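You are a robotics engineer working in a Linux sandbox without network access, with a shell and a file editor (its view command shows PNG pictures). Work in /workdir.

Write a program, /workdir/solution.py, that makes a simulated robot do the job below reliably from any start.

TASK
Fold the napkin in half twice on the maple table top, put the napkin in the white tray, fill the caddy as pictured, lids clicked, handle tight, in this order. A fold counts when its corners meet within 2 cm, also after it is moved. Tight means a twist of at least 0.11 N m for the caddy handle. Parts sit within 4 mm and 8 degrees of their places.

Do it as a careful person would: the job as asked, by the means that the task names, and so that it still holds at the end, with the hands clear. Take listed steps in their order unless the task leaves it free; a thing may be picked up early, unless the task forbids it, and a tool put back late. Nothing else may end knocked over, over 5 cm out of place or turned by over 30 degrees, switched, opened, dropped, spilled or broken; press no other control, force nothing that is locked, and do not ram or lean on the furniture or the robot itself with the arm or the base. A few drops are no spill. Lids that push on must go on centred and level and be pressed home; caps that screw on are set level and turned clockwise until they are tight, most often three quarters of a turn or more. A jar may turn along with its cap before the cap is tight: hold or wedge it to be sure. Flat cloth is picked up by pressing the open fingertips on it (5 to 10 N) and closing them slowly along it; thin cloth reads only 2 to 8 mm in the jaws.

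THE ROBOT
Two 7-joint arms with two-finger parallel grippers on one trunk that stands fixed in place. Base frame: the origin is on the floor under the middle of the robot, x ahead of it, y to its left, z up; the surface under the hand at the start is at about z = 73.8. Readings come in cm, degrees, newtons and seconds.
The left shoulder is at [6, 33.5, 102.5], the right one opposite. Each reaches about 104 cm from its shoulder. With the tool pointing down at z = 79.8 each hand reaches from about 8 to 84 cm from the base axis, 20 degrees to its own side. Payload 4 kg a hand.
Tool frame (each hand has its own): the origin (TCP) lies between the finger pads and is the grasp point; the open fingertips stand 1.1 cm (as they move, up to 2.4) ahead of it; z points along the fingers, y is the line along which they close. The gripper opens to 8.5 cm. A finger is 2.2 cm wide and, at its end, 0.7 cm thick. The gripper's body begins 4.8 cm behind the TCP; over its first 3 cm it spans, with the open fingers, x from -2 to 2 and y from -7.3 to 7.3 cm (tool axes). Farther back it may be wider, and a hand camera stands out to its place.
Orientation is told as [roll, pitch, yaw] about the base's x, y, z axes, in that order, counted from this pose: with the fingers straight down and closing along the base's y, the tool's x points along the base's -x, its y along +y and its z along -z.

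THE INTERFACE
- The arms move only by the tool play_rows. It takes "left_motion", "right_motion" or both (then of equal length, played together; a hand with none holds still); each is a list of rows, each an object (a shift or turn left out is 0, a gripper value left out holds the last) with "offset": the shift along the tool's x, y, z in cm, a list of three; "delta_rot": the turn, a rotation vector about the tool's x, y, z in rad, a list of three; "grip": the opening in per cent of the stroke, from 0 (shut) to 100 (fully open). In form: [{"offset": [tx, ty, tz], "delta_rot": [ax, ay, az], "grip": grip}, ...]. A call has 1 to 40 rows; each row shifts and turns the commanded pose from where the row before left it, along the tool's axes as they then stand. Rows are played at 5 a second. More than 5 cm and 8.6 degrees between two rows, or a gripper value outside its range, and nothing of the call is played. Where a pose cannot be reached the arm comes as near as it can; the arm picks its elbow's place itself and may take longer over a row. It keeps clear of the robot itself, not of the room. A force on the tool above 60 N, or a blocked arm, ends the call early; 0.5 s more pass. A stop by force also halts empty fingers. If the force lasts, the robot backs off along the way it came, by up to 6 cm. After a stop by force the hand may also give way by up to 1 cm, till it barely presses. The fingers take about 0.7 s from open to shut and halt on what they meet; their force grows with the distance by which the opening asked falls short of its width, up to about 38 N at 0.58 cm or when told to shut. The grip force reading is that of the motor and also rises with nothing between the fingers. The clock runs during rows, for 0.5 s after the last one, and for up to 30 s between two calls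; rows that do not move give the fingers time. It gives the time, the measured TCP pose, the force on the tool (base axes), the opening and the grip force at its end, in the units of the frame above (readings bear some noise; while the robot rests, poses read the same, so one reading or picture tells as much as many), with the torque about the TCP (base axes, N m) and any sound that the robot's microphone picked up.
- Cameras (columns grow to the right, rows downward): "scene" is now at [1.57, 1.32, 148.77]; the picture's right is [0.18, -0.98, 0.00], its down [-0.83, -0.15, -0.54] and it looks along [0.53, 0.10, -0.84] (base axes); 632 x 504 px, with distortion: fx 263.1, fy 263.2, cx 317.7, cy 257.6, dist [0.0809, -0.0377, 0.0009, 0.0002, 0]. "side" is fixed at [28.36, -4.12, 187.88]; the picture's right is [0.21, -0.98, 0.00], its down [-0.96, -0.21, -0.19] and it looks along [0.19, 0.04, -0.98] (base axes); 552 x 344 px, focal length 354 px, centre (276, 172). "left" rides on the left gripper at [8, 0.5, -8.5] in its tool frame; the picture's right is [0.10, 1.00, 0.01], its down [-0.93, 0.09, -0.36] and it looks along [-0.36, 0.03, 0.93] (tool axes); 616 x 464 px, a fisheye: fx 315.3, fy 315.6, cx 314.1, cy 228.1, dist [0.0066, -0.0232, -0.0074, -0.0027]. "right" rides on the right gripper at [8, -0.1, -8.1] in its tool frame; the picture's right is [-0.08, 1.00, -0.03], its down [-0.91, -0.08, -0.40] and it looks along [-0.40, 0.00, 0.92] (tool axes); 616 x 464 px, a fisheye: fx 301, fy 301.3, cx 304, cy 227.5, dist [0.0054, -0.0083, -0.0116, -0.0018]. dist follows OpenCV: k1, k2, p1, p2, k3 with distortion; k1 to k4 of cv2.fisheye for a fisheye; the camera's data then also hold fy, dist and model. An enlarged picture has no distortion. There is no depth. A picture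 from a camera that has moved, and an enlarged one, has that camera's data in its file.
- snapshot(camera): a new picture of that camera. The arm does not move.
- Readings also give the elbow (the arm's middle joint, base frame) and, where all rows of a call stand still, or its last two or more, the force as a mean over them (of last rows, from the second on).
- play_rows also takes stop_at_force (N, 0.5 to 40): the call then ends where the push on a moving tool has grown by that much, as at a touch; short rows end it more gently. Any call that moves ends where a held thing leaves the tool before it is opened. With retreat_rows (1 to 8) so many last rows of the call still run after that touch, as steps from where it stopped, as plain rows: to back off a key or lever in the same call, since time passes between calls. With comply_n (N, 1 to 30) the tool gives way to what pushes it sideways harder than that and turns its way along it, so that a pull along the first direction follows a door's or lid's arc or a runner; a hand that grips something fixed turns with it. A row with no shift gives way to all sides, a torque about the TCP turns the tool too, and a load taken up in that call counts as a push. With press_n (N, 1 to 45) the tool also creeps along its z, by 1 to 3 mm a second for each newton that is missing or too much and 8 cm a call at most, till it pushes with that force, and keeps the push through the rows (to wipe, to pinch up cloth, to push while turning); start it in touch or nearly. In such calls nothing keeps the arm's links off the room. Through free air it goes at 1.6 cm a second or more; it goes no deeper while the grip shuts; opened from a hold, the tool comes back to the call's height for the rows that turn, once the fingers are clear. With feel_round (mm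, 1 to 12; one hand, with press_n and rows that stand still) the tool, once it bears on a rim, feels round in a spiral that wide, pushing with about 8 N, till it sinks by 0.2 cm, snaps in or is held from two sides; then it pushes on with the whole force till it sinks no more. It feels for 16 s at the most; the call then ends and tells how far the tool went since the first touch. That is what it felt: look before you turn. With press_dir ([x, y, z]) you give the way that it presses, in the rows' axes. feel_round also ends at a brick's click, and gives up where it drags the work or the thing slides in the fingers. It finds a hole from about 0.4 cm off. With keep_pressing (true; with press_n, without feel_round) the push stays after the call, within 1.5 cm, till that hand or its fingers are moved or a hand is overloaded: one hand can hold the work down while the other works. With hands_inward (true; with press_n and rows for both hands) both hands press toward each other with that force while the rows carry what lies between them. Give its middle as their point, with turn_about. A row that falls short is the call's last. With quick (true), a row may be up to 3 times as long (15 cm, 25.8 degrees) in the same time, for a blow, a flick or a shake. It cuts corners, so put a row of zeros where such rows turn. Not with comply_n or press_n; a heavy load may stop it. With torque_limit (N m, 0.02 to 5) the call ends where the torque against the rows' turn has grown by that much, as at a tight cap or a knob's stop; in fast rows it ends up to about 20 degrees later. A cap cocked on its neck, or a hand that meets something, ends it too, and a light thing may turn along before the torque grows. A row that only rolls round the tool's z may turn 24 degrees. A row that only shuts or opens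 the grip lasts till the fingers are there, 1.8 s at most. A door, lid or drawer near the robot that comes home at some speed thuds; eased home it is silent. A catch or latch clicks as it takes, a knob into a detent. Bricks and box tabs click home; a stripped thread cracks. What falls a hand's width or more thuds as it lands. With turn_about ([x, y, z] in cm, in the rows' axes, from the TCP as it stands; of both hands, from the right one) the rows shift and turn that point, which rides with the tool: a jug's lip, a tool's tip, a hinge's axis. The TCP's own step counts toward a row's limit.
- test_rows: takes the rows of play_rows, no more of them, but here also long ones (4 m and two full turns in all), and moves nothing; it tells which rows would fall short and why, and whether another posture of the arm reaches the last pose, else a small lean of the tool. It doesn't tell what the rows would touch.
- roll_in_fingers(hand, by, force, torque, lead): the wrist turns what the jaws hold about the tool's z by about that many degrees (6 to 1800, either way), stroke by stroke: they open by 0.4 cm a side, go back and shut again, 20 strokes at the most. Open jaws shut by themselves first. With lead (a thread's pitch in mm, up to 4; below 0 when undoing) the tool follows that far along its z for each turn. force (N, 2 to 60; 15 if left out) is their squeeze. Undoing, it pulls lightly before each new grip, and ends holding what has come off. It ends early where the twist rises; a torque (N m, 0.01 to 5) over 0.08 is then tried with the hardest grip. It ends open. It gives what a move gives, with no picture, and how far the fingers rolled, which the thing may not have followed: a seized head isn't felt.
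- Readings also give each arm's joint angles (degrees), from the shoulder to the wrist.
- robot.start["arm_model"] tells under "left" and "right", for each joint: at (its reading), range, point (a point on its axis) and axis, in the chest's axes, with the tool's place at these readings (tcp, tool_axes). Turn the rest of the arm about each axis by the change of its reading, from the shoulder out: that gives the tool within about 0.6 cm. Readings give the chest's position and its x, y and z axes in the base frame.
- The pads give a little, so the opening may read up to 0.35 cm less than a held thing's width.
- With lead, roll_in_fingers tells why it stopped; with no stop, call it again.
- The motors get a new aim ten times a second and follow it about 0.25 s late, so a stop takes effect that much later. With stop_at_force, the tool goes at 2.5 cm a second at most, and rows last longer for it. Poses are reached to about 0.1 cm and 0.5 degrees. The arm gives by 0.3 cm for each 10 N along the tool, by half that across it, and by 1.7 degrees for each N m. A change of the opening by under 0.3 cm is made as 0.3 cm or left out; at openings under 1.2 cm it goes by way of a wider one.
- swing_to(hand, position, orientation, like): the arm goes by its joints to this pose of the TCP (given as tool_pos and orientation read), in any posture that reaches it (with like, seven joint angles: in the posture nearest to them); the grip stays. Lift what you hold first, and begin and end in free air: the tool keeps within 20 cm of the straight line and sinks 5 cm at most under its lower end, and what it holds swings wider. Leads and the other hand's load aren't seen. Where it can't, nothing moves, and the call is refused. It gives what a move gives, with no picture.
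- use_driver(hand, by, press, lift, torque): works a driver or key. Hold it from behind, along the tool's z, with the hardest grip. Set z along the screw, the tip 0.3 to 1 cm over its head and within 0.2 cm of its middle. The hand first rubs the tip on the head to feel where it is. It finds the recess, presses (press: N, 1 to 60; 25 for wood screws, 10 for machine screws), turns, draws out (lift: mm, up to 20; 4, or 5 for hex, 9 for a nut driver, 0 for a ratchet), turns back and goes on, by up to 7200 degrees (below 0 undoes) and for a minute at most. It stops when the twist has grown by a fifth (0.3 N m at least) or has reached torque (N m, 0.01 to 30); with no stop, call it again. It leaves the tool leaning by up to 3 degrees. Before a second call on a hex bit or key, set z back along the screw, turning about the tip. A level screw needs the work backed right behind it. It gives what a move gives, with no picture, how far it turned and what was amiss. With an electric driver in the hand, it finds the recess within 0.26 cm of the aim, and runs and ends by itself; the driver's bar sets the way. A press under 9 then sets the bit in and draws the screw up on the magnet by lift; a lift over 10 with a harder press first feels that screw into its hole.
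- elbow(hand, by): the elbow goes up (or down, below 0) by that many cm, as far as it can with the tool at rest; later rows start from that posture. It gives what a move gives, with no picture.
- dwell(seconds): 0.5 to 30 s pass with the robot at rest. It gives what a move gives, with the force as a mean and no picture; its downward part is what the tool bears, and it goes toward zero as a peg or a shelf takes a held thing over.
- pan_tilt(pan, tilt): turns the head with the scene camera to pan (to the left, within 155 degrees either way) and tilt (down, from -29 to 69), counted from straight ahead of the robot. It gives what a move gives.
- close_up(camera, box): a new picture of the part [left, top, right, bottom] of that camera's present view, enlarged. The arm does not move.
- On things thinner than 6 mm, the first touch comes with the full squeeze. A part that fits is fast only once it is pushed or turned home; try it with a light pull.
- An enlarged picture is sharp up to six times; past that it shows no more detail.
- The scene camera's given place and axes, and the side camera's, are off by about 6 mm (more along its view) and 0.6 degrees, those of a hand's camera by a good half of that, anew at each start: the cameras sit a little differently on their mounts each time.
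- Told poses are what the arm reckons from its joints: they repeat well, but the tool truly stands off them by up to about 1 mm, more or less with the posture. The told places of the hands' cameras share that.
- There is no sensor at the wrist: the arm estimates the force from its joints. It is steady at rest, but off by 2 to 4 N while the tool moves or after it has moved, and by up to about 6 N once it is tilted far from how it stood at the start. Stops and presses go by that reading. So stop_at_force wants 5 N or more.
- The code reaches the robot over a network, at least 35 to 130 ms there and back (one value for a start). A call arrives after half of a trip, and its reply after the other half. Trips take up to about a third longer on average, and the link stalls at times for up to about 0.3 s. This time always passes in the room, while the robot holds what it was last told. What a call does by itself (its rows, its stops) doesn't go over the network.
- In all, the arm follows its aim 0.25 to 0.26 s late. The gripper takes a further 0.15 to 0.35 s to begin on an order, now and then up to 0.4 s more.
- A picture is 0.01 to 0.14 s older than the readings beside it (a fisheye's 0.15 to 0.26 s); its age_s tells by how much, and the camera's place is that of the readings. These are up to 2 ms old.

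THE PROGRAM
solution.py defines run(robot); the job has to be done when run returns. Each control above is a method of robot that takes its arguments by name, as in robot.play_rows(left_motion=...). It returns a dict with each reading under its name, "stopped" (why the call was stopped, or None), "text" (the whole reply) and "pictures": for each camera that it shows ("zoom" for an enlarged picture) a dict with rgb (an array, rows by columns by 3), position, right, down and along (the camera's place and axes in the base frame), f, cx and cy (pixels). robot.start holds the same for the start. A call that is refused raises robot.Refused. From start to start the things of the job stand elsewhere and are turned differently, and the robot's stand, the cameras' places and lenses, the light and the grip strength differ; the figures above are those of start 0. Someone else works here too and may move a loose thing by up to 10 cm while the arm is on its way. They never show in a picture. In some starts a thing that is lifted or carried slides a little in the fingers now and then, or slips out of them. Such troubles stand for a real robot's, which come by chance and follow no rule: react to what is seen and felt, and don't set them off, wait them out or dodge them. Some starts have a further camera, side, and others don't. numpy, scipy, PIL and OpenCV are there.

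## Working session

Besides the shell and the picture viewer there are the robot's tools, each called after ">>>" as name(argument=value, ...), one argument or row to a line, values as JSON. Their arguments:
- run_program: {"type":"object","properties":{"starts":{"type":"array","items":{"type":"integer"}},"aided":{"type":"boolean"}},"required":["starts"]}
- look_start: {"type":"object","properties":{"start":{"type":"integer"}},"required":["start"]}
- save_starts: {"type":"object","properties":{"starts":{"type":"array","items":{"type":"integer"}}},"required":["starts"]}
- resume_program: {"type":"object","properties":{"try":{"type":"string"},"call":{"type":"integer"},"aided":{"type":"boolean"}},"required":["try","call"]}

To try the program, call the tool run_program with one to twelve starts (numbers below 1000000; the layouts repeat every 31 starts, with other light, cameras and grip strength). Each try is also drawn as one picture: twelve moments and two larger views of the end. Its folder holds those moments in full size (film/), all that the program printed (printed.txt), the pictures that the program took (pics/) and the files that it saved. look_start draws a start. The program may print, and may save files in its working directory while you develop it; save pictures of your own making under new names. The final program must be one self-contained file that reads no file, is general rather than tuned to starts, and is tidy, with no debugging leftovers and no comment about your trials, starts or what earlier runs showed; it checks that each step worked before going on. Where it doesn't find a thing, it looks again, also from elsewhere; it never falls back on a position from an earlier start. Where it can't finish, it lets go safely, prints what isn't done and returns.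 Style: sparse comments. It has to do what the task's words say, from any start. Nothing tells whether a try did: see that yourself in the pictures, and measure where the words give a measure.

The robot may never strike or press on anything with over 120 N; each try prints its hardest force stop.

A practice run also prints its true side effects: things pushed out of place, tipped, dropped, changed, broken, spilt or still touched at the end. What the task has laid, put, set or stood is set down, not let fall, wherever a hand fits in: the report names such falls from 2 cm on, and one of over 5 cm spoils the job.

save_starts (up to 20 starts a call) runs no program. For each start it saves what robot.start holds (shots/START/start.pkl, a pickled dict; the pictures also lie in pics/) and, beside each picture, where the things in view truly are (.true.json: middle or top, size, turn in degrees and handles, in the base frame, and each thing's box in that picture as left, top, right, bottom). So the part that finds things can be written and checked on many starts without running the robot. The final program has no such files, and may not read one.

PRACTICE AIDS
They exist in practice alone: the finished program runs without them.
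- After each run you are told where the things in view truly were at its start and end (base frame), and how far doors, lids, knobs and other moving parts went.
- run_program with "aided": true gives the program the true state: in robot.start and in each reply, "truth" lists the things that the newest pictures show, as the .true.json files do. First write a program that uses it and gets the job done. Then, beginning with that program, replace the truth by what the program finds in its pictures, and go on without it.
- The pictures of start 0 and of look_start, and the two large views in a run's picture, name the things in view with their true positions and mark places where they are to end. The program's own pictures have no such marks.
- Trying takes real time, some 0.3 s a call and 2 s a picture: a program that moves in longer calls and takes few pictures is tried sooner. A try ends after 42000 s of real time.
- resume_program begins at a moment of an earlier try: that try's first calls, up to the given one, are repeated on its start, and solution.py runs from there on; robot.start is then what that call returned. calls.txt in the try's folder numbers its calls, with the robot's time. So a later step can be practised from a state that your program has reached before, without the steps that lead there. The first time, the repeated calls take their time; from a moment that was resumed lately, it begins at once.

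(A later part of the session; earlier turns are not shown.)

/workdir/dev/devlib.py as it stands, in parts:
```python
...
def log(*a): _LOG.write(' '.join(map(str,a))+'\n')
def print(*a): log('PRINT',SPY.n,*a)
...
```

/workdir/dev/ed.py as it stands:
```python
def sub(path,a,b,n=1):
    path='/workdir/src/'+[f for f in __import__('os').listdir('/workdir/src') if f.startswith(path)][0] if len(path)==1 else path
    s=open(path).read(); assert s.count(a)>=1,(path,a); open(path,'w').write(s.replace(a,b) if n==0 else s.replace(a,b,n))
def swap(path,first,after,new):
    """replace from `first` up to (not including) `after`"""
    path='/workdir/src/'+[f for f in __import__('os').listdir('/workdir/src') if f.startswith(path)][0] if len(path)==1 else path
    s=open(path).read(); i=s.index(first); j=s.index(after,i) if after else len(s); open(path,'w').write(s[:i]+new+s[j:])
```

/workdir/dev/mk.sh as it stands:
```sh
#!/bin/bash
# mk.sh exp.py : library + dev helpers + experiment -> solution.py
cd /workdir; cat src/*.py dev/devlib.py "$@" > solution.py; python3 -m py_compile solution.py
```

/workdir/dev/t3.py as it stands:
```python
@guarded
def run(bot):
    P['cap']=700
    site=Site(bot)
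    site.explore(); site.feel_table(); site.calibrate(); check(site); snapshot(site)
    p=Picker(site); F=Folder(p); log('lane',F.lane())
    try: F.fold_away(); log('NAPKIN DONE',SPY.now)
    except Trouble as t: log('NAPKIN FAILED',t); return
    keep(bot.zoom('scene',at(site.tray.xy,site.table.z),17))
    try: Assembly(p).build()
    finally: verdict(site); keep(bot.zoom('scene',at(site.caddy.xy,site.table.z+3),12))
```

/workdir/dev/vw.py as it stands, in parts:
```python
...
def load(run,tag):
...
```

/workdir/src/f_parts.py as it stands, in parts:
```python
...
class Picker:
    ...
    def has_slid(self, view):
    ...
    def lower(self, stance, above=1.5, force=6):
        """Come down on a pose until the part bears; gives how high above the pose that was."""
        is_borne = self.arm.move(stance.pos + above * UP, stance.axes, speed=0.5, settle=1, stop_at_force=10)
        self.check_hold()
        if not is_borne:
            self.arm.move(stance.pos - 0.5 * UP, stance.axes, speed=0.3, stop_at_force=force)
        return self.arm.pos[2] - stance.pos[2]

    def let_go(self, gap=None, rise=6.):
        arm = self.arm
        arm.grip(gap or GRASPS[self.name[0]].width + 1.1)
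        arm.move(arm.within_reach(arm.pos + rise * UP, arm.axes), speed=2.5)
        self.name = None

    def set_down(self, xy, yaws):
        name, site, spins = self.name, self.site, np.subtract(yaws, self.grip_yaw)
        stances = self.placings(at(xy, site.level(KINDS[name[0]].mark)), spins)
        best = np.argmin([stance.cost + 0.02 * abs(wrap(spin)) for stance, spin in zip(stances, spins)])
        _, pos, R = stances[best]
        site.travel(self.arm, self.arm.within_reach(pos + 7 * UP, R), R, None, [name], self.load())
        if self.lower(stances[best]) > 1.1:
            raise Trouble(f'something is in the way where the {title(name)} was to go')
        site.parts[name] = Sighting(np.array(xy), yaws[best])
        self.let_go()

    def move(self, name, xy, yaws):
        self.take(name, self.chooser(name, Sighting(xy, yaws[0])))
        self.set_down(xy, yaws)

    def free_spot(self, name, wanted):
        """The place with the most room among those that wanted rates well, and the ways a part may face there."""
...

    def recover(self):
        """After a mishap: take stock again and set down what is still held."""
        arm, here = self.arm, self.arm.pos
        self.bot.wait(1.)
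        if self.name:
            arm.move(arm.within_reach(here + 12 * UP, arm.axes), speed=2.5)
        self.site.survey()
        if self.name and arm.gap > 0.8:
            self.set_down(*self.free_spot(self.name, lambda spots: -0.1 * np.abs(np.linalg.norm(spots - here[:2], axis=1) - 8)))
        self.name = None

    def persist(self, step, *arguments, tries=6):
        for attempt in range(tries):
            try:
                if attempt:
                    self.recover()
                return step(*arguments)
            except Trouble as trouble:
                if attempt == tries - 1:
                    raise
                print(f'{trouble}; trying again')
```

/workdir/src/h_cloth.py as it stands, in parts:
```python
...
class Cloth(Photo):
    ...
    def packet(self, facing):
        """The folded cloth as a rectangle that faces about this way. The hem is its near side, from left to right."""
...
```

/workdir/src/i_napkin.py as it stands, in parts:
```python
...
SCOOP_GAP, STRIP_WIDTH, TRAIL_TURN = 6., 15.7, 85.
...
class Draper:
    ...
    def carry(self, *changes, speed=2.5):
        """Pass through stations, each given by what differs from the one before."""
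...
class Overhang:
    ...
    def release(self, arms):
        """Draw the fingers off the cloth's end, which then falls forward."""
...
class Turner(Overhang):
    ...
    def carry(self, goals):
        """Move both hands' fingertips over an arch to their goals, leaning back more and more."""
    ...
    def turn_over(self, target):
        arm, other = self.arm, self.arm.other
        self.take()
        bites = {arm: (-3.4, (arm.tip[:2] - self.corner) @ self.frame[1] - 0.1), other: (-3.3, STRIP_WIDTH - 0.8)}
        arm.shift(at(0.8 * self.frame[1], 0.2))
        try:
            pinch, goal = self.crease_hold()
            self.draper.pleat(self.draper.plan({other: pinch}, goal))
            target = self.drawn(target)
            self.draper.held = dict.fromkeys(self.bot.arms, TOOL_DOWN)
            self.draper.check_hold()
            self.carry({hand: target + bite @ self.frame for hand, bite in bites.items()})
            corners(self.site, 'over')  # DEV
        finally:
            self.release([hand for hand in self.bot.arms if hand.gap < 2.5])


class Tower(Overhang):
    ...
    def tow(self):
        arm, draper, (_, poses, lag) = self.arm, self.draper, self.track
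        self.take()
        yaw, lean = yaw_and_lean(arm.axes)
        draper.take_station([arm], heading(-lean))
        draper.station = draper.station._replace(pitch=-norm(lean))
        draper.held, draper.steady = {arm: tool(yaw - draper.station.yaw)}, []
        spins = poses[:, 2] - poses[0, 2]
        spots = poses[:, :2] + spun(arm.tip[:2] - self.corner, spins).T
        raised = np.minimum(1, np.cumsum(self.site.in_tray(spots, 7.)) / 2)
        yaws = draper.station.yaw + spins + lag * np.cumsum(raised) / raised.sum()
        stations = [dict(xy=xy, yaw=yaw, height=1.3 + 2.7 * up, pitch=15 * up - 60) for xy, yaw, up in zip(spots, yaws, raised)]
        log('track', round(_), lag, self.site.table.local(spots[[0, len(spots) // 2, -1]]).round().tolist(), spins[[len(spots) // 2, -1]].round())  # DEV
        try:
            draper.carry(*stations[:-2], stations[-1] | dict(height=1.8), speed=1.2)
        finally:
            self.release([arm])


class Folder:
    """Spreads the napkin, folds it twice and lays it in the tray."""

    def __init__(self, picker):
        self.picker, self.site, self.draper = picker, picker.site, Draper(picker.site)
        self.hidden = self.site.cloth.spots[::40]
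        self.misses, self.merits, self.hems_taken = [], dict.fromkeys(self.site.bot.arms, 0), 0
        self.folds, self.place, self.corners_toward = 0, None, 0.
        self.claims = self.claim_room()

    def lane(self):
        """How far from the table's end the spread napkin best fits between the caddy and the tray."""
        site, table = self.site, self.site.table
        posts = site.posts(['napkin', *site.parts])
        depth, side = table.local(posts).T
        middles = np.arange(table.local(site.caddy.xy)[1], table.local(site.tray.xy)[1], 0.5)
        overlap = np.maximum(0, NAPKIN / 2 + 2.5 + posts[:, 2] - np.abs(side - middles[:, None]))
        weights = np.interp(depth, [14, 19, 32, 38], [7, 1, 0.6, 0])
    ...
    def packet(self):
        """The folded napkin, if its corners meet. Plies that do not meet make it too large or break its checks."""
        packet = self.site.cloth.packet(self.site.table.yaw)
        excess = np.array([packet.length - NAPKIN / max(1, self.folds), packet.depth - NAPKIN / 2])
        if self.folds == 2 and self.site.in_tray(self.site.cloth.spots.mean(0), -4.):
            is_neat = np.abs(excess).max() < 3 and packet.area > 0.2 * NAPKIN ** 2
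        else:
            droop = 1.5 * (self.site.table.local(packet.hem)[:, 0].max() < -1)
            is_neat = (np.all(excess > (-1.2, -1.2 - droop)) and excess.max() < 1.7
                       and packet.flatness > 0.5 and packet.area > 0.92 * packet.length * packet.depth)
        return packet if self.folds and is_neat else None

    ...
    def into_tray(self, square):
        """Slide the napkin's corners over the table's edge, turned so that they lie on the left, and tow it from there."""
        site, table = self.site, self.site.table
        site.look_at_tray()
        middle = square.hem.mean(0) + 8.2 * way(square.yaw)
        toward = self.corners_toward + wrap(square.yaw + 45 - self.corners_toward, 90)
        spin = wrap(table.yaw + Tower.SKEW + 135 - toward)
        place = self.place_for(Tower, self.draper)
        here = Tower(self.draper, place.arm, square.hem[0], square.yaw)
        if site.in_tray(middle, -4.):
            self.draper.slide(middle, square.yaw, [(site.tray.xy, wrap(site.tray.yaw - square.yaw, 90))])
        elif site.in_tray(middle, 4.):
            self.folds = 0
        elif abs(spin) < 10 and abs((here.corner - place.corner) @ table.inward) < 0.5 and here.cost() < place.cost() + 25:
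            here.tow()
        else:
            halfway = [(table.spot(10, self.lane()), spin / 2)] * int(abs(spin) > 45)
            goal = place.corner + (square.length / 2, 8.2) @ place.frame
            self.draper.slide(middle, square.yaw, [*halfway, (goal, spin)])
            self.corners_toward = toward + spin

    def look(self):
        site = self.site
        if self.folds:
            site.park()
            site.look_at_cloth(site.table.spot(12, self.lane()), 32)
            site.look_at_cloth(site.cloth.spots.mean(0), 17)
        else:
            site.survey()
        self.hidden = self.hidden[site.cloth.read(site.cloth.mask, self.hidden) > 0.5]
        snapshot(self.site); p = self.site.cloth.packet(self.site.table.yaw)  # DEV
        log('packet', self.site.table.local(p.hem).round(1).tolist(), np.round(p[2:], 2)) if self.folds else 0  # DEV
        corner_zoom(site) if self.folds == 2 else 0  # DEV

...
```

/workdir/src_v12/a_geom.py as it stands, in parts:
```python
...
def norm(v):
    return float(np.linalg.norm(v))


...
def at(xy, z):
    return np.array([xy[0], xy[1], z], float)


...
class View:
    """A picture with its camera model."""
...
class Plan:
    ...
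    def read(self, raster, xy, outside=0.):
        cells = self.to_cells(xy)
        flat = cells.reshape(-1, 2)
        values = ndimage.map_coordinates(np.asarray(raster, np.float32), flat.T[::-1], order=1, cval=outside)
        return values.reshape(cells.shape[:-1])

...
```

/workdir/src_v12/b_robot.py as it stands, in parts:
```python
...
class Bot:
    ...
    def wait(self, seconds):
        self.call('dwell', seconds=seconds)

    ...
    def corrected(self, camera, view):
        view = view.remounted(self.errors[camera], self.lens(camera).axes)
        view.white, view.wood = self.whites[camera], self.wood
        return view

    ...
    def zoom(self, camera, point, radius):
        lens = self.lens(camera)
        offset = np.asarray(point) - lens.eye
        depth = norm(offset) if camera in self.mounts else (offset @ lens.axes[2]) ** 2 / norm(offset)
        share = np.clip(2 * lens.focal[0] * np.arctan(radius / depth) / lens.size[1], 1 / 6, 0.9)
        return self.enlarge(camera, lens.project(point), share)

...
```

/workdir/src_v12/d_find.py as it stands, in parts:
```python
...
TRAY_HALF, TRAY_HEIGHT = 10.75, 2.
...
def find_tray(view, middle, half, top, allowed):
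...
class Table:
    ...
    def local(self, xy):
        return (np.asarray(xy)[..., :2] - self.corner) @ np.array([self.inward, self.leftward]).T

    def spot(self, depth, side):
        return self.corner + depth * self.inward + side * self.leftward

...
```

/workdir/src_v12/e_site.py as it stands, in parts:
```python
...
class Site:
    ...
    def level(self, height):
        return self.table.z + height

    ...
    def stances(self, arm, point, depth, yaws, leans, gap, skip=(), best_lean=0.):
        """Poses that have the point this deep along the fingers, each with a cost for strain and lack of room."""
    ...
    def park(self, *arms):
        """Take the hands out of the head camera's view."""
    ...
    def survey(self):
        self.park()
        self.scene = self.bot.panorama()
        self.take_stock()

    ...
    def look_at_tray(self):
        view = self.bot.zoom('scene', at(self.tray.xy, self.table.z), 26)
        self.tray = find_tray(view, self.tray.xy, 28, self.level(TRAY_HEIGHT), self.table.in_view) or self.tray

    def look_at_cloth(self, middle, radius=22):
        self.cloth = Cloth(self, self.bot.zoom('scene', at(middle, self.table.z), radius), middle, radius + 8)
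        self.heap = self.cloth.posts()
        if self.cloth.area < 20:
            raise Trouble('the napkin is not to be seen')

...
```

View /workdir/pics/m.png

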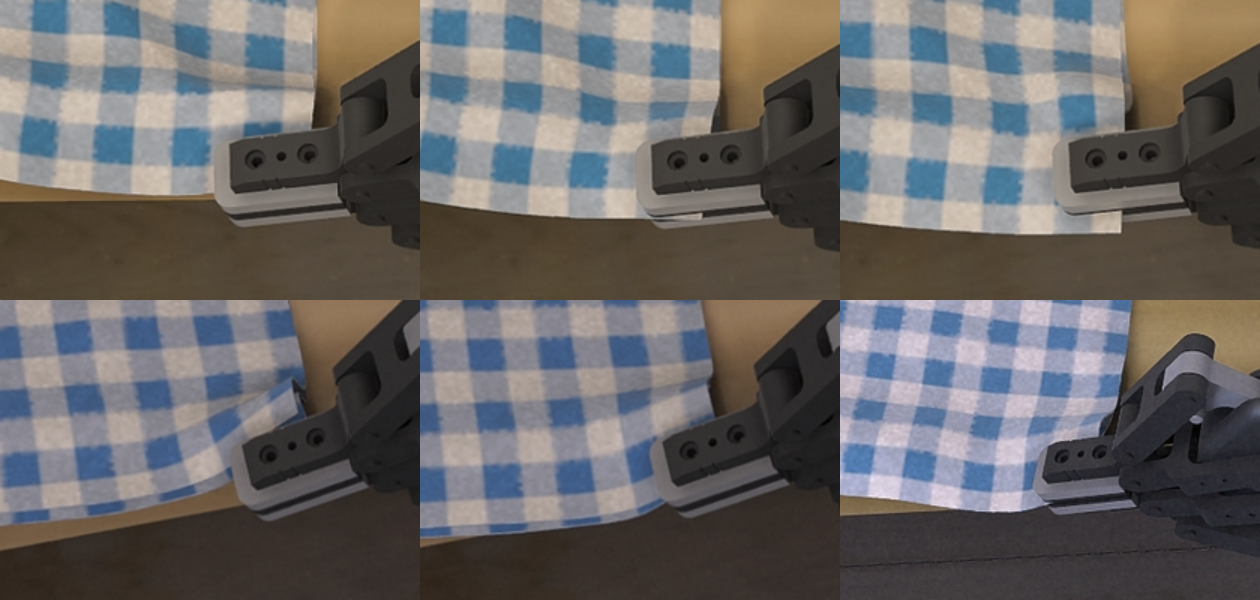

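```bash
cd /workdir && cp -r src src_v13 && cat dev/ed.py && grep -n "def find_tray" -A28 src/d_find.py && python3 - <<'E'
exec(open('dev/vw.py').read())
import json
site,_=load('121_start6',20)
for f in sorted(glob.glob('runs/121_start6/pics/*zoom.json'))[-11:]:
    p=json.load(open(f)); p['rgb']=cv2.imread(f[:-4]+'png')[:,:,::-1]
    v=site.bot.corrected('scene',View(p))
    t=find_tray(v,site.tray.xy,28,site.level(TRAY_HEIGHT),site.table.in_view); print(f[-14:],t)
E
```

```text
def sub(path,a,b,n=1):
    path='/workdir/src/'+[f for f in __import__('os').listdir('/workdir/src') if f.startswith(path)][0] if len(path)==1 else path
    s=open(path).read(); assert s.count(a)>=1,(path,a); open(path,'w').write(s.replace(a,b) if n==0 else s.replace(a,b,n))
def swap(path,first,after,new):
    """replace from `first` up to (not including) `after`"""
    path='/workdir/src/'+[f for f in __import__('os').listdir('/workdir/src') if f.startswith(path)][0] if len(path)==1 else path
    s=open(path).read(); i=s.index(first); j=s.index(after,i) if after else len(s); open(path,'w').write(s[:i]+new+s[j:])
178:def find_tray(view, middle, half, top, allowed):
179-    photo = Photo(view, middle, half, top, 0.25)
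180-    pale = photo.mean((np.abs(photo.tint) < 0.12) & (photo.rgb.min(2) > 60), 8.)
181-    turned = np.array([photo.match(TRAY.placed(yaw=yaw)) for yaw in range(0, 90, 2)])
182-    for xy, cell, _ in photo.peaks(turned.max(0) * (0.3 + 0.7 * pale) * allowed(view, photo.xy, top), 0.15, 1):
183-        xy, yaw, share = snap(view, TRAY, xy, 2 * turned.argmax(0)[cell], top, 0.4)
184-        return Sighting(xy, yaw, share)
185-    return None
186-
187-
188-TABLE_DEPTH, TABLE_THICKNESS = 67., 2.5
189-BOARD_HALF, BOARD_HEIGHT, BOARD_SLOPE, BOARD_FOOT = 21., 26.5, 0.5, 19.5
190-
191-
192-class Table:
193-    """The table top with the leaflets on it. Its own axes run inward from the front edge and left from the end."""
194-
195-    def __init__(self, view, z):
196-        self.z = z
197-        photo = Photo(view, view.on_plane(view.centre, z), 90, z, 0.4)
198-        warm = (photo.rgb.max(2) > 70) & is_warm(photo.tint)
199-        self.wood = np.median(photo.tint[warm].real) + 1j * np.median(photo.tint[warm].imag)
200-        wooden = (self.woodiness(photo.tint) > 0.55) & (photo.rgb.max(2) > 0.45 * np.median(photo.rgb[warm].max(1)))
201-        labels, count = ndimage.label(cv2.morphologyEx(wooden.astype(np.uint8), cv2.MORPH_OPEN, photo.disc(1.2)))
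202-        top = labels == 1 + np.argmax(ndimage.sum(wooden, labels, np.arange(count) + 1))
203-        self._find_edges(view, photo.xy[top & ~ndimage.binary_erosion(top)])
204-        self._find_boards(photo, wooden)
205-
206-    def woodiness(self, shade):
/241_zoom.json None
/246_zoom.json Sighting(xy=array([66.45, 30.26]), yaw=np.float64(11.81860239206992), score=0.7718352317093985, shade=0j, foot=0.0)
/248_zoom.json Sighting(xy=array([66.45, 30.26]), yaw=np.float64(11.84206633165327), score=0.8436933013206623, shade=0j, foot=0.0)
/250_zoom.json Sighting(xy=array([66.46, 30.25]), yaw=np.float64(11.845014532955629), score=0.7749842084333455, shade=0j, foot=0.0)
/252_zoom.json Sighting(xy=array([66.45, 30.26]), yaw=np.float64(11.873467745640372), score=0.7084721971022571, shade=0j, foot=0.0)
/254_zoom.json Sighting(xy=array([66.86, 28.44]), yaw=np.float64(11.840083177647465), score=0.5607408546228918, shade=0j, foot=0.0)
/256_zoom.json Sighting(xy=array([66.46, 30.26]), yaw=np.float64(11.879408310747765), score=0.9505841413366074, shade=0j, foot=0.0)
/258_zoom.json Sighting(xy=array([66.45, 30.27]), yaw=np.float64(11.870530617255344), score=0.9466989106469933, shade=0j, foot=0.0)
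/264_zoom.json Sighting(xy=array([66.44, 30.25]), yaw=np.float64(11.835095461190352), score=0.9950357417312271, shade=0j, foot=0.0)
/265_zoom.json Sighting(xy=array([66.46, 30.25]), yaw=np.float64(11.848174916171585), score=0.9989340419493259, shade=0j, foot=0.0)
/266_zoom.json Sighting(xy=array([65.85, 33.15]), yaw=np.float64(11.840949362912086), score=0.410387828241027, shade=0j, foot=0.0)
```

```bash
cd /workdir && python3 - <<'E'
exec(open('dev/ed.py').read())
swap('i',"        stations = [dict(xy=xy, yaw=yaw, height=1.3","class Folder",'''        log('track', round(_), lag, self.site.table.local(spots[[0, len(spots) // 2, -1]]).round().tolist(), spins[[len(spots) // 2, -1]].round())  # DEV
        try:
            self.pursue(spots, yaws, 15 * raised - 60, np.r_[raised[:-2], 0.6, 0.2])
        finally:
            self.release([arm])

    def pursue(self, spots, yaws, pitches, raised):
        """Pass along the track and watch the tray. If it moves, follow it, and higher, in case the cloth has caught its rim."""
        site, tray, done, rise = self.site, self.site.tray, 0, 2.7
        for _ in range(16):
            stations = [dict(xy=xy, yaw=yaw, pitch=pitch, height=1.3 + rise * up)
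                        for xy, yaw, pitch, up in zip(spots, yaws, pitches, raised)]
            self.draper.carry(*stations[done:done + 3], speed=1.2)
            done += 3
            site.look_at_tray()
            if norm(site.tray.xy - tray.xy) > 1.5:
                log('tray moved', site.tray.xy - tray.xy, done, len(spots))  # DEV
                spots, tray, rise = spots + site.tray.xy - tray.xy, site.tray, min(rise + 2, 7)
                done = min(np.linalg.norm(spots - self.arm.tip[:2], axis=1).argmin() + 2, len(spots) - 1)
            if done >= len(spots):
                break


''')
sub('i',"bites = {arm: (-3.4, (arm.tip[:2] - self.corner) @ self.frame[1] - 0.1), other: (-3.3, STRIP_WIDTH - 0.8)}","bites = {arm: (-2.6, (arm.tip[:2] - self.corner) @ self.frame[1] - 0.1), other: (-2.6, STRIP_WIDTH - 0.8)}")
sub('i',"""and excess.max() < 1.7
                       and packet.flatness > 0.5""","""and excess.max() < 1.7 and excess.sum() < 2
                       and packet.flatness > 0.4""")
sub('i',"""            site.park()
            site.look_at_cloth(site.table.spot(12""","""            site.park()
            site.look_at_tray()
            site.look_at_cloth(site.table.spot(12""")
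sub('i',"""        site.look_at_tray()
        middle = square""","""        middle = square""")
sub('e',"""        self.tray = find_tray(view, self.tray.xy, 28, self.level(TRAY_HEIGHT), self.table.in_view) or self.tray
""","""        tray = find_tray(view, self.tray.xy, 28, self.level(TRAY_HEIGHT), self.table.in_view)
        if tray and tray.score > 0.62:
            self.tray = tray
""")
sub('f',"""        if self.lower(stances[best]) > 1.1:
""","""        if self.lower(stances[best]) > 1.1 and not self.has_slid(self.bot.look(self.arm.name)):
""")
swap('f',"    def recover(self):","    def persist",'''    def recover(self):
        """After a mishap: set down close by what is still held, and take stock again."""
        arm = self.arm
        for _ in range(2):
            self.bot.wait(0.5)
            if not self.name or arm.gap < 0.8:
                break
            here = arm.pos[:2]
            with contextlib.suppress(Trouble):
                self.set_down(*self.free_spot(self.name, lambda spots: -0.3 * np.abs(np.linalg.norm(spots - here, axis=1) - 8)))
        if self.name and arm.gap > 0.8:
            arm.move(at(arm.pos, self.site.level(2.)), speed=0.4, stop_at_force=6)
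            self.let_go(arm.gap + 1.1)
        self.name = None
        self.site.survey()

''')
E
grep -n "def find_shakers" -A30 src/d_find.py | head -60; grep -n "def spun" -A6 src/a_geom.py
```

```text
38:def find_shakers(view, middle, half, top, allowed):
39-    """Shakers are known by the seven holes in their white tops."""
40-    photo = Photo(view, middle, half, top)
41-    turned = np.array([photo.match(DOTS.placed(yaw=yaw)) for yaw in range(0, 60, 10)])
42-    score = (0.7 * turned.max(0) + 0.3 * photo.match(Outline.circle(1.55))) * allowed(view, photo.xy, top)
43-    found = []
44-    for xy, cell, quality in photo.peaks(score, 0.35, 6):
45-        xy, yaw, share = snap(view, DOTS, xy, 10 * turned.argmax(0)[cell], top, 0.15)
46-        shade = (shade_of(view, DOTS.placed(xy, yaw, -0.17), top)
47-                 - shade_of(view, Outline.circle(1.36).placed(xy), top))
48-        if share > 0.5 and abs(shade) > 0.05:
49-            found.append(Sighting(xy, yaw, quality, shade))
50-    return found
51-
52-
53-def lid_outline(view, xy, top):
54-    return Outline.turned_body(LID_PROFILE, at(xy, top - LID_HEIGHT / 2), -UP, view.eye, top)
55-
56-
57-def find_lids(view, middle, half, top, allowed):
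58-    """Lids are smooth discs of a strong colour."""
59-    photo = Photo(view, middle, half, top)
60-    shade = photo.tint
61-    cool = (np.abs(shade) > 0.12) & (np.abs(wrap(np.degrees(np.angle(shade)) + 85)) < 100)
62-    plain = photo.mean((cool | has_colour(view, shade, 'yellow')) * np.clip(1.6 - 2 * photo.busy, 0, 1), 1.5)
63-    rim = np.maximum(photo.match(Outline.circle(1.85)), photo.match(Outline.circle(1.95)))
64-    found = []
65-    for xy, _, quality in photo.peaks(plain * rim * allowed(view, photo.xy, top), 0.2, 8):
66-        xy, _, share = snap(view, lid_outline(view, xy, top), xy, 0, top, 0.4, turns=False)
67-        if share > 0.4:
68-            found.append(Sighting(xy, 0., (quality + share) / 2, shade_of(view, Outline.circle(1.).placed(xy), top)))
42:def spun(offset, yaw):
43-    return offset[0] * way(yaw) + offset[1] * way(yaw + 90)
44-
45-
46-def perp(v):
47-    return np.array([-v[1], v[0]])
48-
```

```bash
cd /workdir && sed -i "s/P\['cap'\]=700/P['cap']=800/" dev/t3.py && cat dev/t5.py && dev/mk.sh dev/t3.py
```

```text
@guarded
def run(bot):
    P['cap']=520
    site=Site(bot)
    site.explore(); site.feel_table(); site.calibrate(); check(site); snapshot(site)
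    p=Picker(site); F=Folder(p); log('lane',F.lane())
    try: F.fold_away(); log('NAPKIN DONE',SPY.now)
    except Trouble as t: log('NAPKIN FAILED',t)
```

>>> run_program(
  starts=[20,21,24,25,27,28,11,22],
  aided=true,
)

```text
start 20: the program ran to its end; ended at 1265 s after 688 calls; force stops 0; side effects: none; picture: runs/122_start20/film.png
truly, at the start (base frame, cm): napkin middle [69.8, 2.5, 77.1], its own corners [[66.6, 15.5, 76.1], [66.4, 4.3, 74.7], [80.7, -4.5, 74.7], [66.6, 4.8, 78.8]], 22% lying open; maple table top top [79.5, 38.0, 74.6], turned -92.0 degrees; tray top [61.0, 30.9, 75.0], turned -68.0 degrees; sprinkle caddy middle [70.2, -24.5, 76.4], turned -90.0 degrees; pink sprinkle shaker middle [59.3, -19.5, 77.6], turned 57.0 degrees; blue sprinkle shaker middle [53.7, -3.4, 77.6], turned 108.0 degrees; yellow sprinkle shaker middle [54.2, -24.1, 77.6], turned 171.0 degrees; purple sprinkle shaker middle [65.0, -41.9, 77.6], turned 168.0 degrees; pink shaker lid middle [46.1, -19.5, 75.3], turned 77.0 degrees; blue shaker lid middle [58.1, -31.1, 75.3], turned -139.0 degrees; yellow shaker lid middle [60.4, -13.1, 75.3], turned 178.0 degrees; purple shaker lid middle [49.8, -33.3, 75.3], turned 31.0 degrees; caddy handle middle [82.6, -43.1, 76.0], turned 33.0 degrees; white tray middle [61.0, 30.9, 75.6], turned -68.0 degrees
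truly, at the end (base frame, cm): napkin middle [63.0, 29.8, 75.4], its own corners [[67.5, 39.4, 75.7], [67.4, 39.8, 75.4], [67.1, 39.8, 75.1], [67.6, 39.1, 75.7]], 26% lying open; maple table top top [79.5, 38.0, 74.6], turned -92.0 degrees; tray top [61.8, 31.3, 75.0], turned -66.0 degrees; sprinkle caddy middle [70.2, -24.6, 76.4], turned -90.0 degrees; pink sprinkle shaker middle [66.8, -21.1, 78.4], turned -1.0 degrees; blue sprinkle shaker middle [66.9, -28.0, 78.4], turned 116.0 degrees; yellow sprinkle shaker middle [73.6, -21.2, 78.4], turned -157.0 degrees; purple sprinkle shaker middle [73.6, -27.9, 78.4], turned 126.0 degrees; pink shaker lid middle [66.8, -21.1, 81.5], turned 64.0 degrees; blue shaker lid middle [66.9, -28.0, 81.5], turned -104.0 degrees; yellow shaker lid middle [73.6, -21.2, 81.5], turned -84.0 degrees; purple shaker lid middle [73.6, -27.9, 81.5], turned -58.0 degrees; caddy handle middle [70.2, -24.6, 81.7], turned -4.0 degrees; white pack middle [56.0, 53.5, 75.7], turned -79.0 degrees; pink pack middle [58.4, 59.6, 75.7], turned -90.0 degrees; pink pretzel box left front ear middle [56.4, 73.7, 74.7], turned to -0.0 degrees (shut 90.0, open 0.0)
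truly, parts that move: pink pretzel box left front ear turns from 90 (shut) to 0 (open) degrees: -0 at the start, -0 to -0 on the way, -0 at the end

start 21: the program ran to its end; ended at 821 s after 398 calls; force stops 0; side effects: none; picture: runs/122_start21/film.png
truly, at the start (base frame, cm): napkin middle [56.8, 9.1, 75.7], its own corners [[45.9, 16.4, 73.9], [49.0, 11.6, 73.6], [71.5, 1.7, 73.6], [52.4, 9.0, 77.3]], 25% lying open; maple table top top [61.8, 46.8, 73.6], turned -84.0 degrees; tray top [57.6, 36.7, 74.0], turned -88.0 degrees; sprinkle caddy middle [62.1, -15.8, 75.4], turned -87.0 degrees; pink sprinkle shaker middle [40.7, -21.1, 76.6], turned -1.0 degrees; blue sprinkle shaker middle [38.2, -14.4, 76.6], turned -179.0 degrees; yellow sprinkle shaker middle [50.5, -33.7, 76.6], turned -119.0 degrees; purple sprinkle shaker middle [80.8, -25.0, 76.6], turned -166.0 degrees; pink shaker lid middle [40.4, -28.8, 74.3], turned 113.0 degrees; blue shaker lid middle [46.1, 1.0, 74.3], turned -96.0 degrees; yellow shaker lid middle [50.4, -18.7, 74.3], turned 154.0 degrees; purple shaker lid middle [45.1, -8.1, 74.3], turned -51.0 degrees; caddy handle middle [67.1, -30.2, 75.0], turned -148.0 degrees; white tray middle [57.6, 36.7, 74.6], turned -88.0 degrees
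truly, at the end (base frame, cm): napkin middle [49.0, 7.7, 73.9], its own corners [[59.6, 22.2, 76.5], [57.6, -2.1, 73.7], [35.3, -9.0, 73.6], [33.5, 12.9, 73.6]], 74% lying open; maple table top top [61.8, 46.8, 73.6], turned -84.0 degrees; tray top [57.6, 36.7, 74.0], turned -88.0 degrees; sprinkle caddy middle [62.1, -15.8, 75.4], turned -87.0 degrees; pink sprinkle shaker middle [61.6, -26.4, 76.6], turned 62.0 degrees; blue sprinkle shaker middle [44.2, -33.2, 76.6], turned 127.0 degrees; yellow sprinkle shaker middle [50.5, -33.7, 76.6], turned -119.0 degrees; purple sprinkle shaker middle [80.8, -25.0, 76.6], turned -166.0 degrees; pink shaker lid middle [40.4, -28.8, 74.3], turned 113.0 degrees; blue shaker lid middle [48.5, -26.7, 74.3], turned -80.0 degrees; yellow shaker lid middle [74.2, -23.2, 74.3], turned 129.0 degrees; purple shaker lid middle [56.8, -29.9, 74.3], turned -76.0 degrees; caddy handle middle [67.1, -30.2, 75.0], turned -148.0 degrees; white pack middle [39.6, 59.7, 74.6], turned -73.0 degrees; pink pack middle [38.0, 65.4, 74.6], turned -82.0 degrees; blue pack middle [50.9, 54.9, 74.6], turned -114.0 degrees

start 24: the program ran to its end; ended at 1038 s after 567 calls; force stops 0; side effects: none; picture: runs/122_start24/film.png
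truly, at the start (base frame, cm): napkin middle [58.0, 10.9, 75.4], its own corners [[52.0, 20.5, 73.3], [53.7, 14.5, 73.3], [68.7, 3.1, 73.3], [53.9, 12.9, 75.7]], 22% lying open; maple table top top [73.3, 47.5, 73.2], turned -92.0 degrees; tray top [62.5, 39.2, 73.6], turned -108.0 degrees; sprinkle caddy middle [62.0, -13.5, 75.0], turned -110.0 degrees; pink sprinkle shaker middle [53.9, -2.2, 76.2], turned 72.0 degrees; blue sprinkle shaker middle [56.0, -31.3, 76.2], turned 59.0 degrees; yellow sprinkle shaker middle [47.9, -18.3, 76.2], turned -96.0 degrees; purple sprinkle shaker middle [39.2, -25.8, 76.2], turned -13.0 degrees; pink shaker lid middle [46.5, 0.3, 73.9], turned -16.0 degrees; blue shaker lid middle [50.4, 4.8, 73.9], turned 38.0 degrees; yellow shaker lid middle [49.1, -9.5, 73.9], turned 91.0 degrees; purple shaker lid middle [70.0, -31.3, 73.9], turned -5.0 degrees; caddy handle middle [73.6, -21.2, 74.6], turned 78.0 degrees; white tray middle [62.5, 39.2, 74.2], turned -108.0 degrees
truly, at the end (base frame, cm): napkin middle [63.4, 38.8, 74.0], its own corners [[73.3, 42.8, 73.8], [73.3, 43.6, 74.0], [73.2, 43.5, 74.2], [73.2, 43.0, 73.7]], 26% lying open; maple table top top [73.3, 47.5, 73.2], turned -92.0 degrees; tray top [62.5, 39.2, 73.6], turned -108.0 degrees; sprinkle caddy middle [62.1, -13.6, 75.0], turned -110.0 degrees; pink sprinkle shaker middle [60.2, -9.3, 77.0], turned 149.0 degrees; blue sprinkle shaker middle [57.8, -15.6, 77.0], turned 69.0 degrees; yellow sprinkle shaker middle [66.5, -11.6, 77.0], turned -95.0 degrees; purple sprinkle shaker middle [64.2, -17.9, 77.0], turned -94.0 degrees; pink shaker lid middle [60.2, -9.3, 80.1], turned -118.0 degrees; blue shaker lid middle [57.8, -15.6, 80.1], turned 45.0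 degrees; yellow shaker lid middle [66.5, -11.6, 80.1], turned 169.0 degrees; purple shaker lid middle [64.2, -17.9, 80.1], turned 95.0 degrees; caddy handle middle [62.1, -13.6, 80.3], turned 98.0 degrees; white pack middle [51.0, 63.2, 74.3], turned -74.0 degrees; pink pack middle [52.4, 69.3, 74.3], turned -90.0 degrees

start 25: the program ran to its end; ended at 894 s after 384 calls; force stops 0; side effects: none; picture: runs/122_start25/film.png
truly, at the start (base frame, cm): napkin middle [69.4, 0.8, 76.4], its own corners [[61.2, 11.2, 76.5], [64.7, 2.5, 74.4], [81.5, -6.9, 74.4], [66.6, 1.4, 74.6]], 24% lying open; maple table top top [74.7, 38.1, 74.3], turned -88.0 degrees; tray top [57.7, 28.6, 74.7], turned -103.0 degrees; sprinkle caddy middle [69.8, -22.6, 76.1], turned -88.0 degrees; pink sprinkle shaker middle [58.1, -33.7, 77.3], turned 103.0 degrees; blue sprinkle shaker middle [74.8, -35.1, 77.3], turned -36.0 degrees; yellow sprinkle shaker middle [56.5, -19.1, 77.3], turned 103.0 degrees; purple sprinkle shaker middle [63.5, -42.0, 77.3], turned -84.0 degrees; pink shaker lid middle [54.5, -39.3, 75.0], turned 60.0 degrees; blue shaker lid middle [49.3, -6.8, 75.0], turned 97.0 degrees; yellow shaker lid middle [46.8, -27.5, 75.0], turned 123.0 degrees; purple shaker lid middle [46.4, -13.9, 75.0], turned 161.0 degrees; caddy handle middle [88.5, -41.1, 75.7], turned -16.0 degrees; white tray middle [57.7, 28.6, 75.3], turned -103.0 degrees; white pack middle [56.5, 47.1, 75.3], turned -110.0 degrees
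truly, at the end (base frame, cm): napkin middle [62.6, -7.7, 75.2], its own corners [[63.9, 10.1, 74.4], [64.7, -11.6, 76.1], [52.5, -20.6, 76.7], [46.1, 0.8, 74.4]], 51% lying open; maple table top top [74.7, 38.1, 74.3], turned -88.0 degrees; tray top [57.7, 28.6, 74.7], turned -103.0 degrees; sprinkle caddy middle [69.8, -22.6, 76.1], turned -88.0 degrees; pink sprinkle shaker middle [58.1, -33.7, 77.3], turned 103.0 degrees; blue sprinkle shaker middle [74.8, -35.1, 77.3], turned -36.0 degrees; yellow sprinkle shaker middle [54.9, -26.4, 77.3], turned 84.0 degrees; purple sprinkle shaker middle [63.5, -42.0, 77.3], turned -84.0 degrees; pink shaker lid middle [54.5, -39.3, 75.0], turned 60.0 degrees; blue shaker lid middle [50.1, -33.6, 75.0], turned 49.0 degrees; yellow shaker lid middle [46.8, -27.5, 75.0], turned 123.0 degrees; purple shaker lid middle [67.2, -35.0, 75.0], turned 173.0 degrees; caddy handle middle [88.5, -41.1, 75.7], turned -16.0 degrees; pink pack middle [52.1, 58.1, 75.3], turned -86.0 degrees; white pack middle [56.5, 47.1, 75.3], turned -110.0 degrees; pink pretzel box left front ear middle [49.0, 71.9, 74.4], turned to -0.0 degrees (shut 90.0, open 0.0)
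truly, parts that move: pink pretzel box left front ear turns from 90 (shut) to 0 (open) degrees: -0 at the start, -0 to -0 on the way, -0 at the end

start 27: the program ran to its end; ended at 884 s after 409 calls; force stops 0; side effects: none; picture: runs/122_start27/film.png
truly, at the start (base frame, cm): napkin middle [55.1, 15.4, 77.1], its own corners [[44.9, 22.5, 75.4], [51.0, 14.7, 74.9], [67.1, 13.2, 74.9], [52.3, 15.9, 79.0]], 18% lying open; maple table top top [65.4, 52.3, 74.8], turned -88.0 degrees; tray top [49.8, 44.9, 75.2], turned -105.0 degrees; sprinkle caddy middle [64.3, -8.5, 76.6], turned -106.0 degrees; pink sprinkle shaker middle [46.5, -4.4, 77.8], turned 76.0 degrees; blue sprinkle shaker middle [69.1, -21.7, 77.8], turned -36.0 degrees; yellow sprinkle shaker middle [48.7, -21.9, 77.8], turned 162.0 degrees; purple sprinkle shaker middle [36.8, -24.5, 77.8], turned -26.0 degrees; pink shaker lid middle [40.5, 9.6, 75.6], turned -110.0 degrees; blue shaker lid middle [50.9, -13.1, 75.6], turned -139.0 degrees; yellow shaker lid middle [39.0, -29.6, 75.6], turned 131.0 degrees; purple shaker lid middle [36.7, -8.8, 75.6], turned -151.0 degrees; caddy handle middle [61.3, -28.6, 76.2], turned -6.0 degrees; white tray middle [49.8, 44.9, 75.8], turned -105.0 degrees; caddy leaflet middle [86.1, -6.4, 88.1], turned -84.0 degrees
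truly, at the end (base frame, cm): napkin middle [49.2, 12.7, 75.2], its own corners [[35.5, 3.7, 75.0], [33.0, 26.6, 74.9], [55.7, 28.3, 75.4], [53.9, 0.3, 76.2]], 69% lying open; maple table top top [65.4, 52.3, 74.8], turned -88.0 degrees; tray top [49.8, 44.9, 75.2], turned -105.0 degrees; sprinkle caddy middle [64.8, -8.7, 76.6], turned -109.0 degrees; pink sprinkle shaker middle [60.9, -21.6, 77.8], turned 56.0 degrees; blue sprinkle shaker middle [69.1, -21.7, 77.8], turned -36.0 degrees; yellow sprinkle shaker middle [48.7, -21.9, 77.8], turned 162.0 degrees; purple sprinkle shaker middle [36.8, -24.5, 77.8], turned -26.0 degrees; pink shaker lid middle [41.8, -19.2, 75.6], turned -148.0 degrees; blue shaker lid middle [50.9, -13.1, 75.6], turned -139.0 degrees; yellow shaker lid middle [39.0, -29.6, 75.6], turned 131.0 degrees; purple shaker lid middle [36.7, -8.8, 75.6], turned -151.0 degrees; caddy handle middle [61.3, -28.6, 76.2], turned -6.0 degrees; white pack middle [36.4, 63.0, 75.9], turned -82.0 degrees; pink pack middle [43.0, 72.6, 75.9], turned -86.0 degrees; pink pretzel box left front ear middle [40.1, 86.5, 74.9], turned to -0.0 degrees (shut 90.0, open 0.0)
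truly, parts that move: pink pretzel box left front ear turns from 90 (shut) to 0 (open) degrees: -0 at the start, -0 to -0 on the way, -0 at the end

start 28: the program ran to its end; ended at 803 s after 401 calls; force stops 0; side effects: none; picture: runs/122_start28/film.png
truly, at the start (base frame, cm): napkin middle [72.0, -1.1, 76.0], its own corners [[66.5, 11.5, 76.7], [64.9, 3.0, 74.3], [83.9, -9.4, 74.0], [70.1, 1.6, 76.9]], 21% lying open; maple table top top [79.0, 38.5, 74.0], turned -89.0 degrees; tray top [79.4, 33.3, 74.4], turned -127.0 degrees; sprinkle caddy middle [76.1, -24.5, 75.8], turned -72.0 degrees; pink sprinkle shaker middle [54.3, -26.3, 77.0], turned 100.0 degrees; blue sprinkle shaker middle [59.7, -40.0, 77.0], turned 6.0 degrees; yellow sprinkle shaker middle [76.8, -36.1, 77.0], turned -54.0 degrees; purple sprinkle shaker middle [50.5, -3.3, 77.0], turned 57.0 degrees; pink shaker lid middle [52.3, -34.6, 74.7], turned 34.0 degrees; blue shaker lid middle [58.5, -29.7, 74.7], turned 179.0 degrees; yellow shaker lid middle [49.2, -19.2, 74.7], turned -92.0 degrees; purple shaker lid middle [53.6, 1.2, 74.7], turned -11.0 degrees; caddy handle middle [72.1, -38.3, 75.4], turned 138.0 degrees
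truly, at the end (base frame, cm): napkin middle [65.7, 2.6, 74.1], its own corners [[74.7, -14.3, 74.2], [50.2, -13.3, 74.0], [50.6, 18.2, 74.0], [73.1, 17.7, 74.9]], 84% lying open; maple table top top [79.0, 38.5, 74.0], turned -89.0 degrees; tray top [80.3, 35.5, 74.4], turned -123.0 degrees; sprinkle caddy middle [76.1, -24.5, 75.8], turned -72.0 degrees; pink sprinkle shaker middle [54.3, -26.3, 77.0], turned 100.0 degrees; blue sprinkle shaker middle [59.7, -40.0, 77.0], turned 6.0 degrees; yellow sprinkle shaker middle [76.8, -36.1, 77.0], turned -54.0 degrees; purple sprinkle shaker middle [63.1, -23.4, 77.0], turned 39.0 degrees; pink shaker lid middle [52.3, -34.6, 74.7], turned 34.0 degrees; blue shaker lid middle [58.5, -29.7, 74.7], turned 179.0 degrees; yellow shaker lid middle [53.4, -40.7, 74.7], turned -130.0 degrees; purple shaker lid middle [63.3, -34.4, 74.7], turned -29.0 degrees; caddy handle middle [72.1, -38.3, 75.4], turned 138.0 degrees; white pack middle [50.2, 49.2, 75.0], turned -139.0 degrees; pink pack middle [56.7, 58.9, 75.0], turned -87.0 degrees; pink pretzel box left front ear middle [53.8, 72.8, 74.1], turned to -0.0 degrees (shut 90.0, open 0.0)
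truly, parts that move: pink pretzel box left front ear turns from 90 (shut) to 0 (open) degrees: -0 at the start, -0 to -0 on the way, -0 at the end

start 11: the program ran to its end; ended at 870 s after 423 calls; force stops 0; side effects: none; picture: runs/122_start11/film.png
truly, at the start (base frame, cm): napkin middle [59.6, 5.0, 77.1], its own corners [[49.0, 8.6, 74.8], [54.5, 4.8, 74.8], [72.4, 5.4, 74.8], [56.3, 4.6, 79.9]], 22% lying open; maple table top top [69.0, 41.6, 74.7], turned -87.0 degrees; tray top [55.0, 30.3, 75.1], turned -113.0 degrees; sprinkle caddy middle [69.5, -20.1, 76.5], turned -74.0 degrees; pink sprinkle shaker middle [72.9, -30.4, 77.7], turned 167.0 degrees; blue sprinkle shaker middle [51.1, -6.8, 77.7], turned -68.0 degrees; yellow sprinkle shaker middle [40.5, -28.3, 77.7], turned -61.0 degrees; purple sprinkle shaker middle [54.7, -28.5, 77.7], turned 0.0 degrees; pink shaker lid middle [56.8, -38.9, 75.4], turned -20.0 degrees; blue shaker lid middle [46.1, -25.1, 75.4], turned -59.0 degrees; yellow shaker lid middle [47.0, -15.9, 75.4], turned 125.0 degrees; purple shaker lid middle [59.2, -12.4, 75.4], turned 132.0 degrees; caddy handle middle [76.5, -37.6, 76.1], turned 173.0 degrees; white tray middle [55.0, 30.3, 75.7], turned -113.0 degrees
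truly, at the end (base frame, cm): napkin middle [55.4, -1.1, 75.0], its own corners [[38.5, -16.6, 75.0], [42.2, 14.2, 76.7], [66.7, 13.8, 75.6], [68.1, -16.3, 74.8]], 90% lying open; maple table top top [69.0, 41.6, 74.7], turned -87.0 degrees; tray top [55.0, 30.3, 75.1], turned -113.0 degrees; sprinkle caddy middle [76.7, -20.8, 76.5], turned -80.0 degrees; pink sprinkle shaker middle [72.9, -30.4, 77.7], turned 167.0 degrees; blue sprinkle shaker middle [63.5, -28.5, 77.7], turned -48.0 degrees; yellow sprinkle shaker middle [64.7, -35.4, 77.7], turned -69.0 degrees; purple sprinkle shaker middle [54.7, -28.5, 77.7], turned 0.0 degrees; pink shaker lid middle [56.8, -38.9, 75.4], turned -20.0 degrees; blue shaker lid middle [46.1, -25.1, 75.4], turned -59.0 degrees; yellow shaker lid middle [49.7, -36.2, 75.4], turned 98.0 degrees; purple shaker lid middle [53.1, -22.0, 75.4], turned 174.0 degrees; caddy handle middle [76.5, -37.6, 76.1], turned 173.0 degrees; white pack middle [45.6, 49.7, 75.8], turned -144.0 degrees; pink pack middle [46.4, 61.5, 75.8], turned -85.0 degrees; pink pretzel box left front ear middle [43.2, 75.4, 74.8], turned to -0.0 degrees (shut 90.0, open 0.0)
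truly, parts that move: pink pretzel box left front ear turns from 90 (shut) to 0 (open) degrees: -0 at the start, -0 to -0 on the way, -0 at the end

start 22: the program ran to its end; ended at 910 s after 365 calls; force stops 0; side effects: none; picture: runs/122_start22/film.png
truly, at the start (base frame, cm): napkin middle [53.5, 55.5, 76.2], its own corners [[40.2, 59.1, 75.5], [48.0, 52.6, 74.1], [63.6, 58.4, 74.1], [53.5, 52.3, 79.5]], 19% lying open; maple table top top [30.8, 85.3, 74.0], turned -43.0 degrees; tray top [33.9, 77.5, 74.4], turned -31.0 degrees; sprinkle caddy middle [75.0, 35.0, 75.8], turned 18.0 degrees; pink sprinkle shaker middle [61.9, 29.0, 77.0], turned 169.0 degrees; blue sprinkle shaker middle [63.4, 13.0, 77.0], turned 124.0 degrees; yellow sprinkle shaker middle [66.4, 19.2, 77.0], turned -73.0 degrees; purple sprinkle shaker middle [79.8, 21.7, 77.0], turned 9.0 degrees; pink shaker lid middle [58.0, 21.4, 74.7], turned -133.0 degrees; blue shaker lid middle [89.2, 31.9, 74.7], turned 30.0 degrees; yellow shaker lid middle [53.6, 40.4, 74.7], turned 14.0 degrees; purple shaker lid middle [44.7, 37.8, 74.7], turned -176.0 degrees; caddy handle middle [74.0, 13.7, 75.4], turned -34.0 degrees; white tray middle [33.9, 77.5, 75.0], turned -31.0 degrees; caddy leaflet middle [80.7, 64.5, 87.3], turned -50.0 degrees
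truly, at the end (base frame, cm): napkin middle [50.7, 45.0, 74.2], its own corners [[53.7, 23.3, 74.2], [28.7, 43.3, 74.1], [43.9, 62.2, 74.1], [64.9, 40.8, 74.9]], 83% lying open; maple table top top [30.8, 85.3, 74.0], turned -43.0 degrees; tray top [33.9, 77.5, 74.4], turned -31.0 degrees; sprinkle caddy middle [75.0, 35.0, 75.8], turned 18.0 degrees; pink sprinkle shaker middle [60.7, 27.2, 77.0], turned 165.0 degrees; blue sprinkle shaker middle [63.4, 13.0, 77.0], turned 124.0 degrees; yellow sprinkle shaker middle [66.4, 19.2, 77.0], turned -73.0 degrees; purple sprinkle shaker middle [79.8, 21.7, 77.0], turned 9.0 degrees; pink shaker lid middle [58.0, 21.4, 74.7], turned -133.0 degrees; blue shaker lid middle [89.2, 31.9, 74.7], turned 30.0 degrees; yellow shaker lid middle [67.4, 25.5, 74.7], turned 110.0 degrees; purple shaker lid middle [73.0, 22.6, 74.7], turned 161.0 degrees; caddy handle middle [74.0, 13.7, 75.4], turned -34.0 degrees; white pack middle [2.9, 75.9, 75.0], turned -94.0 degrees; pink pack middle [0.6, 83.8, 75.0], turned -41.0 degrees; blue pack middle [18.4, 88.6, 75.0], turned -72.0 degrees
```

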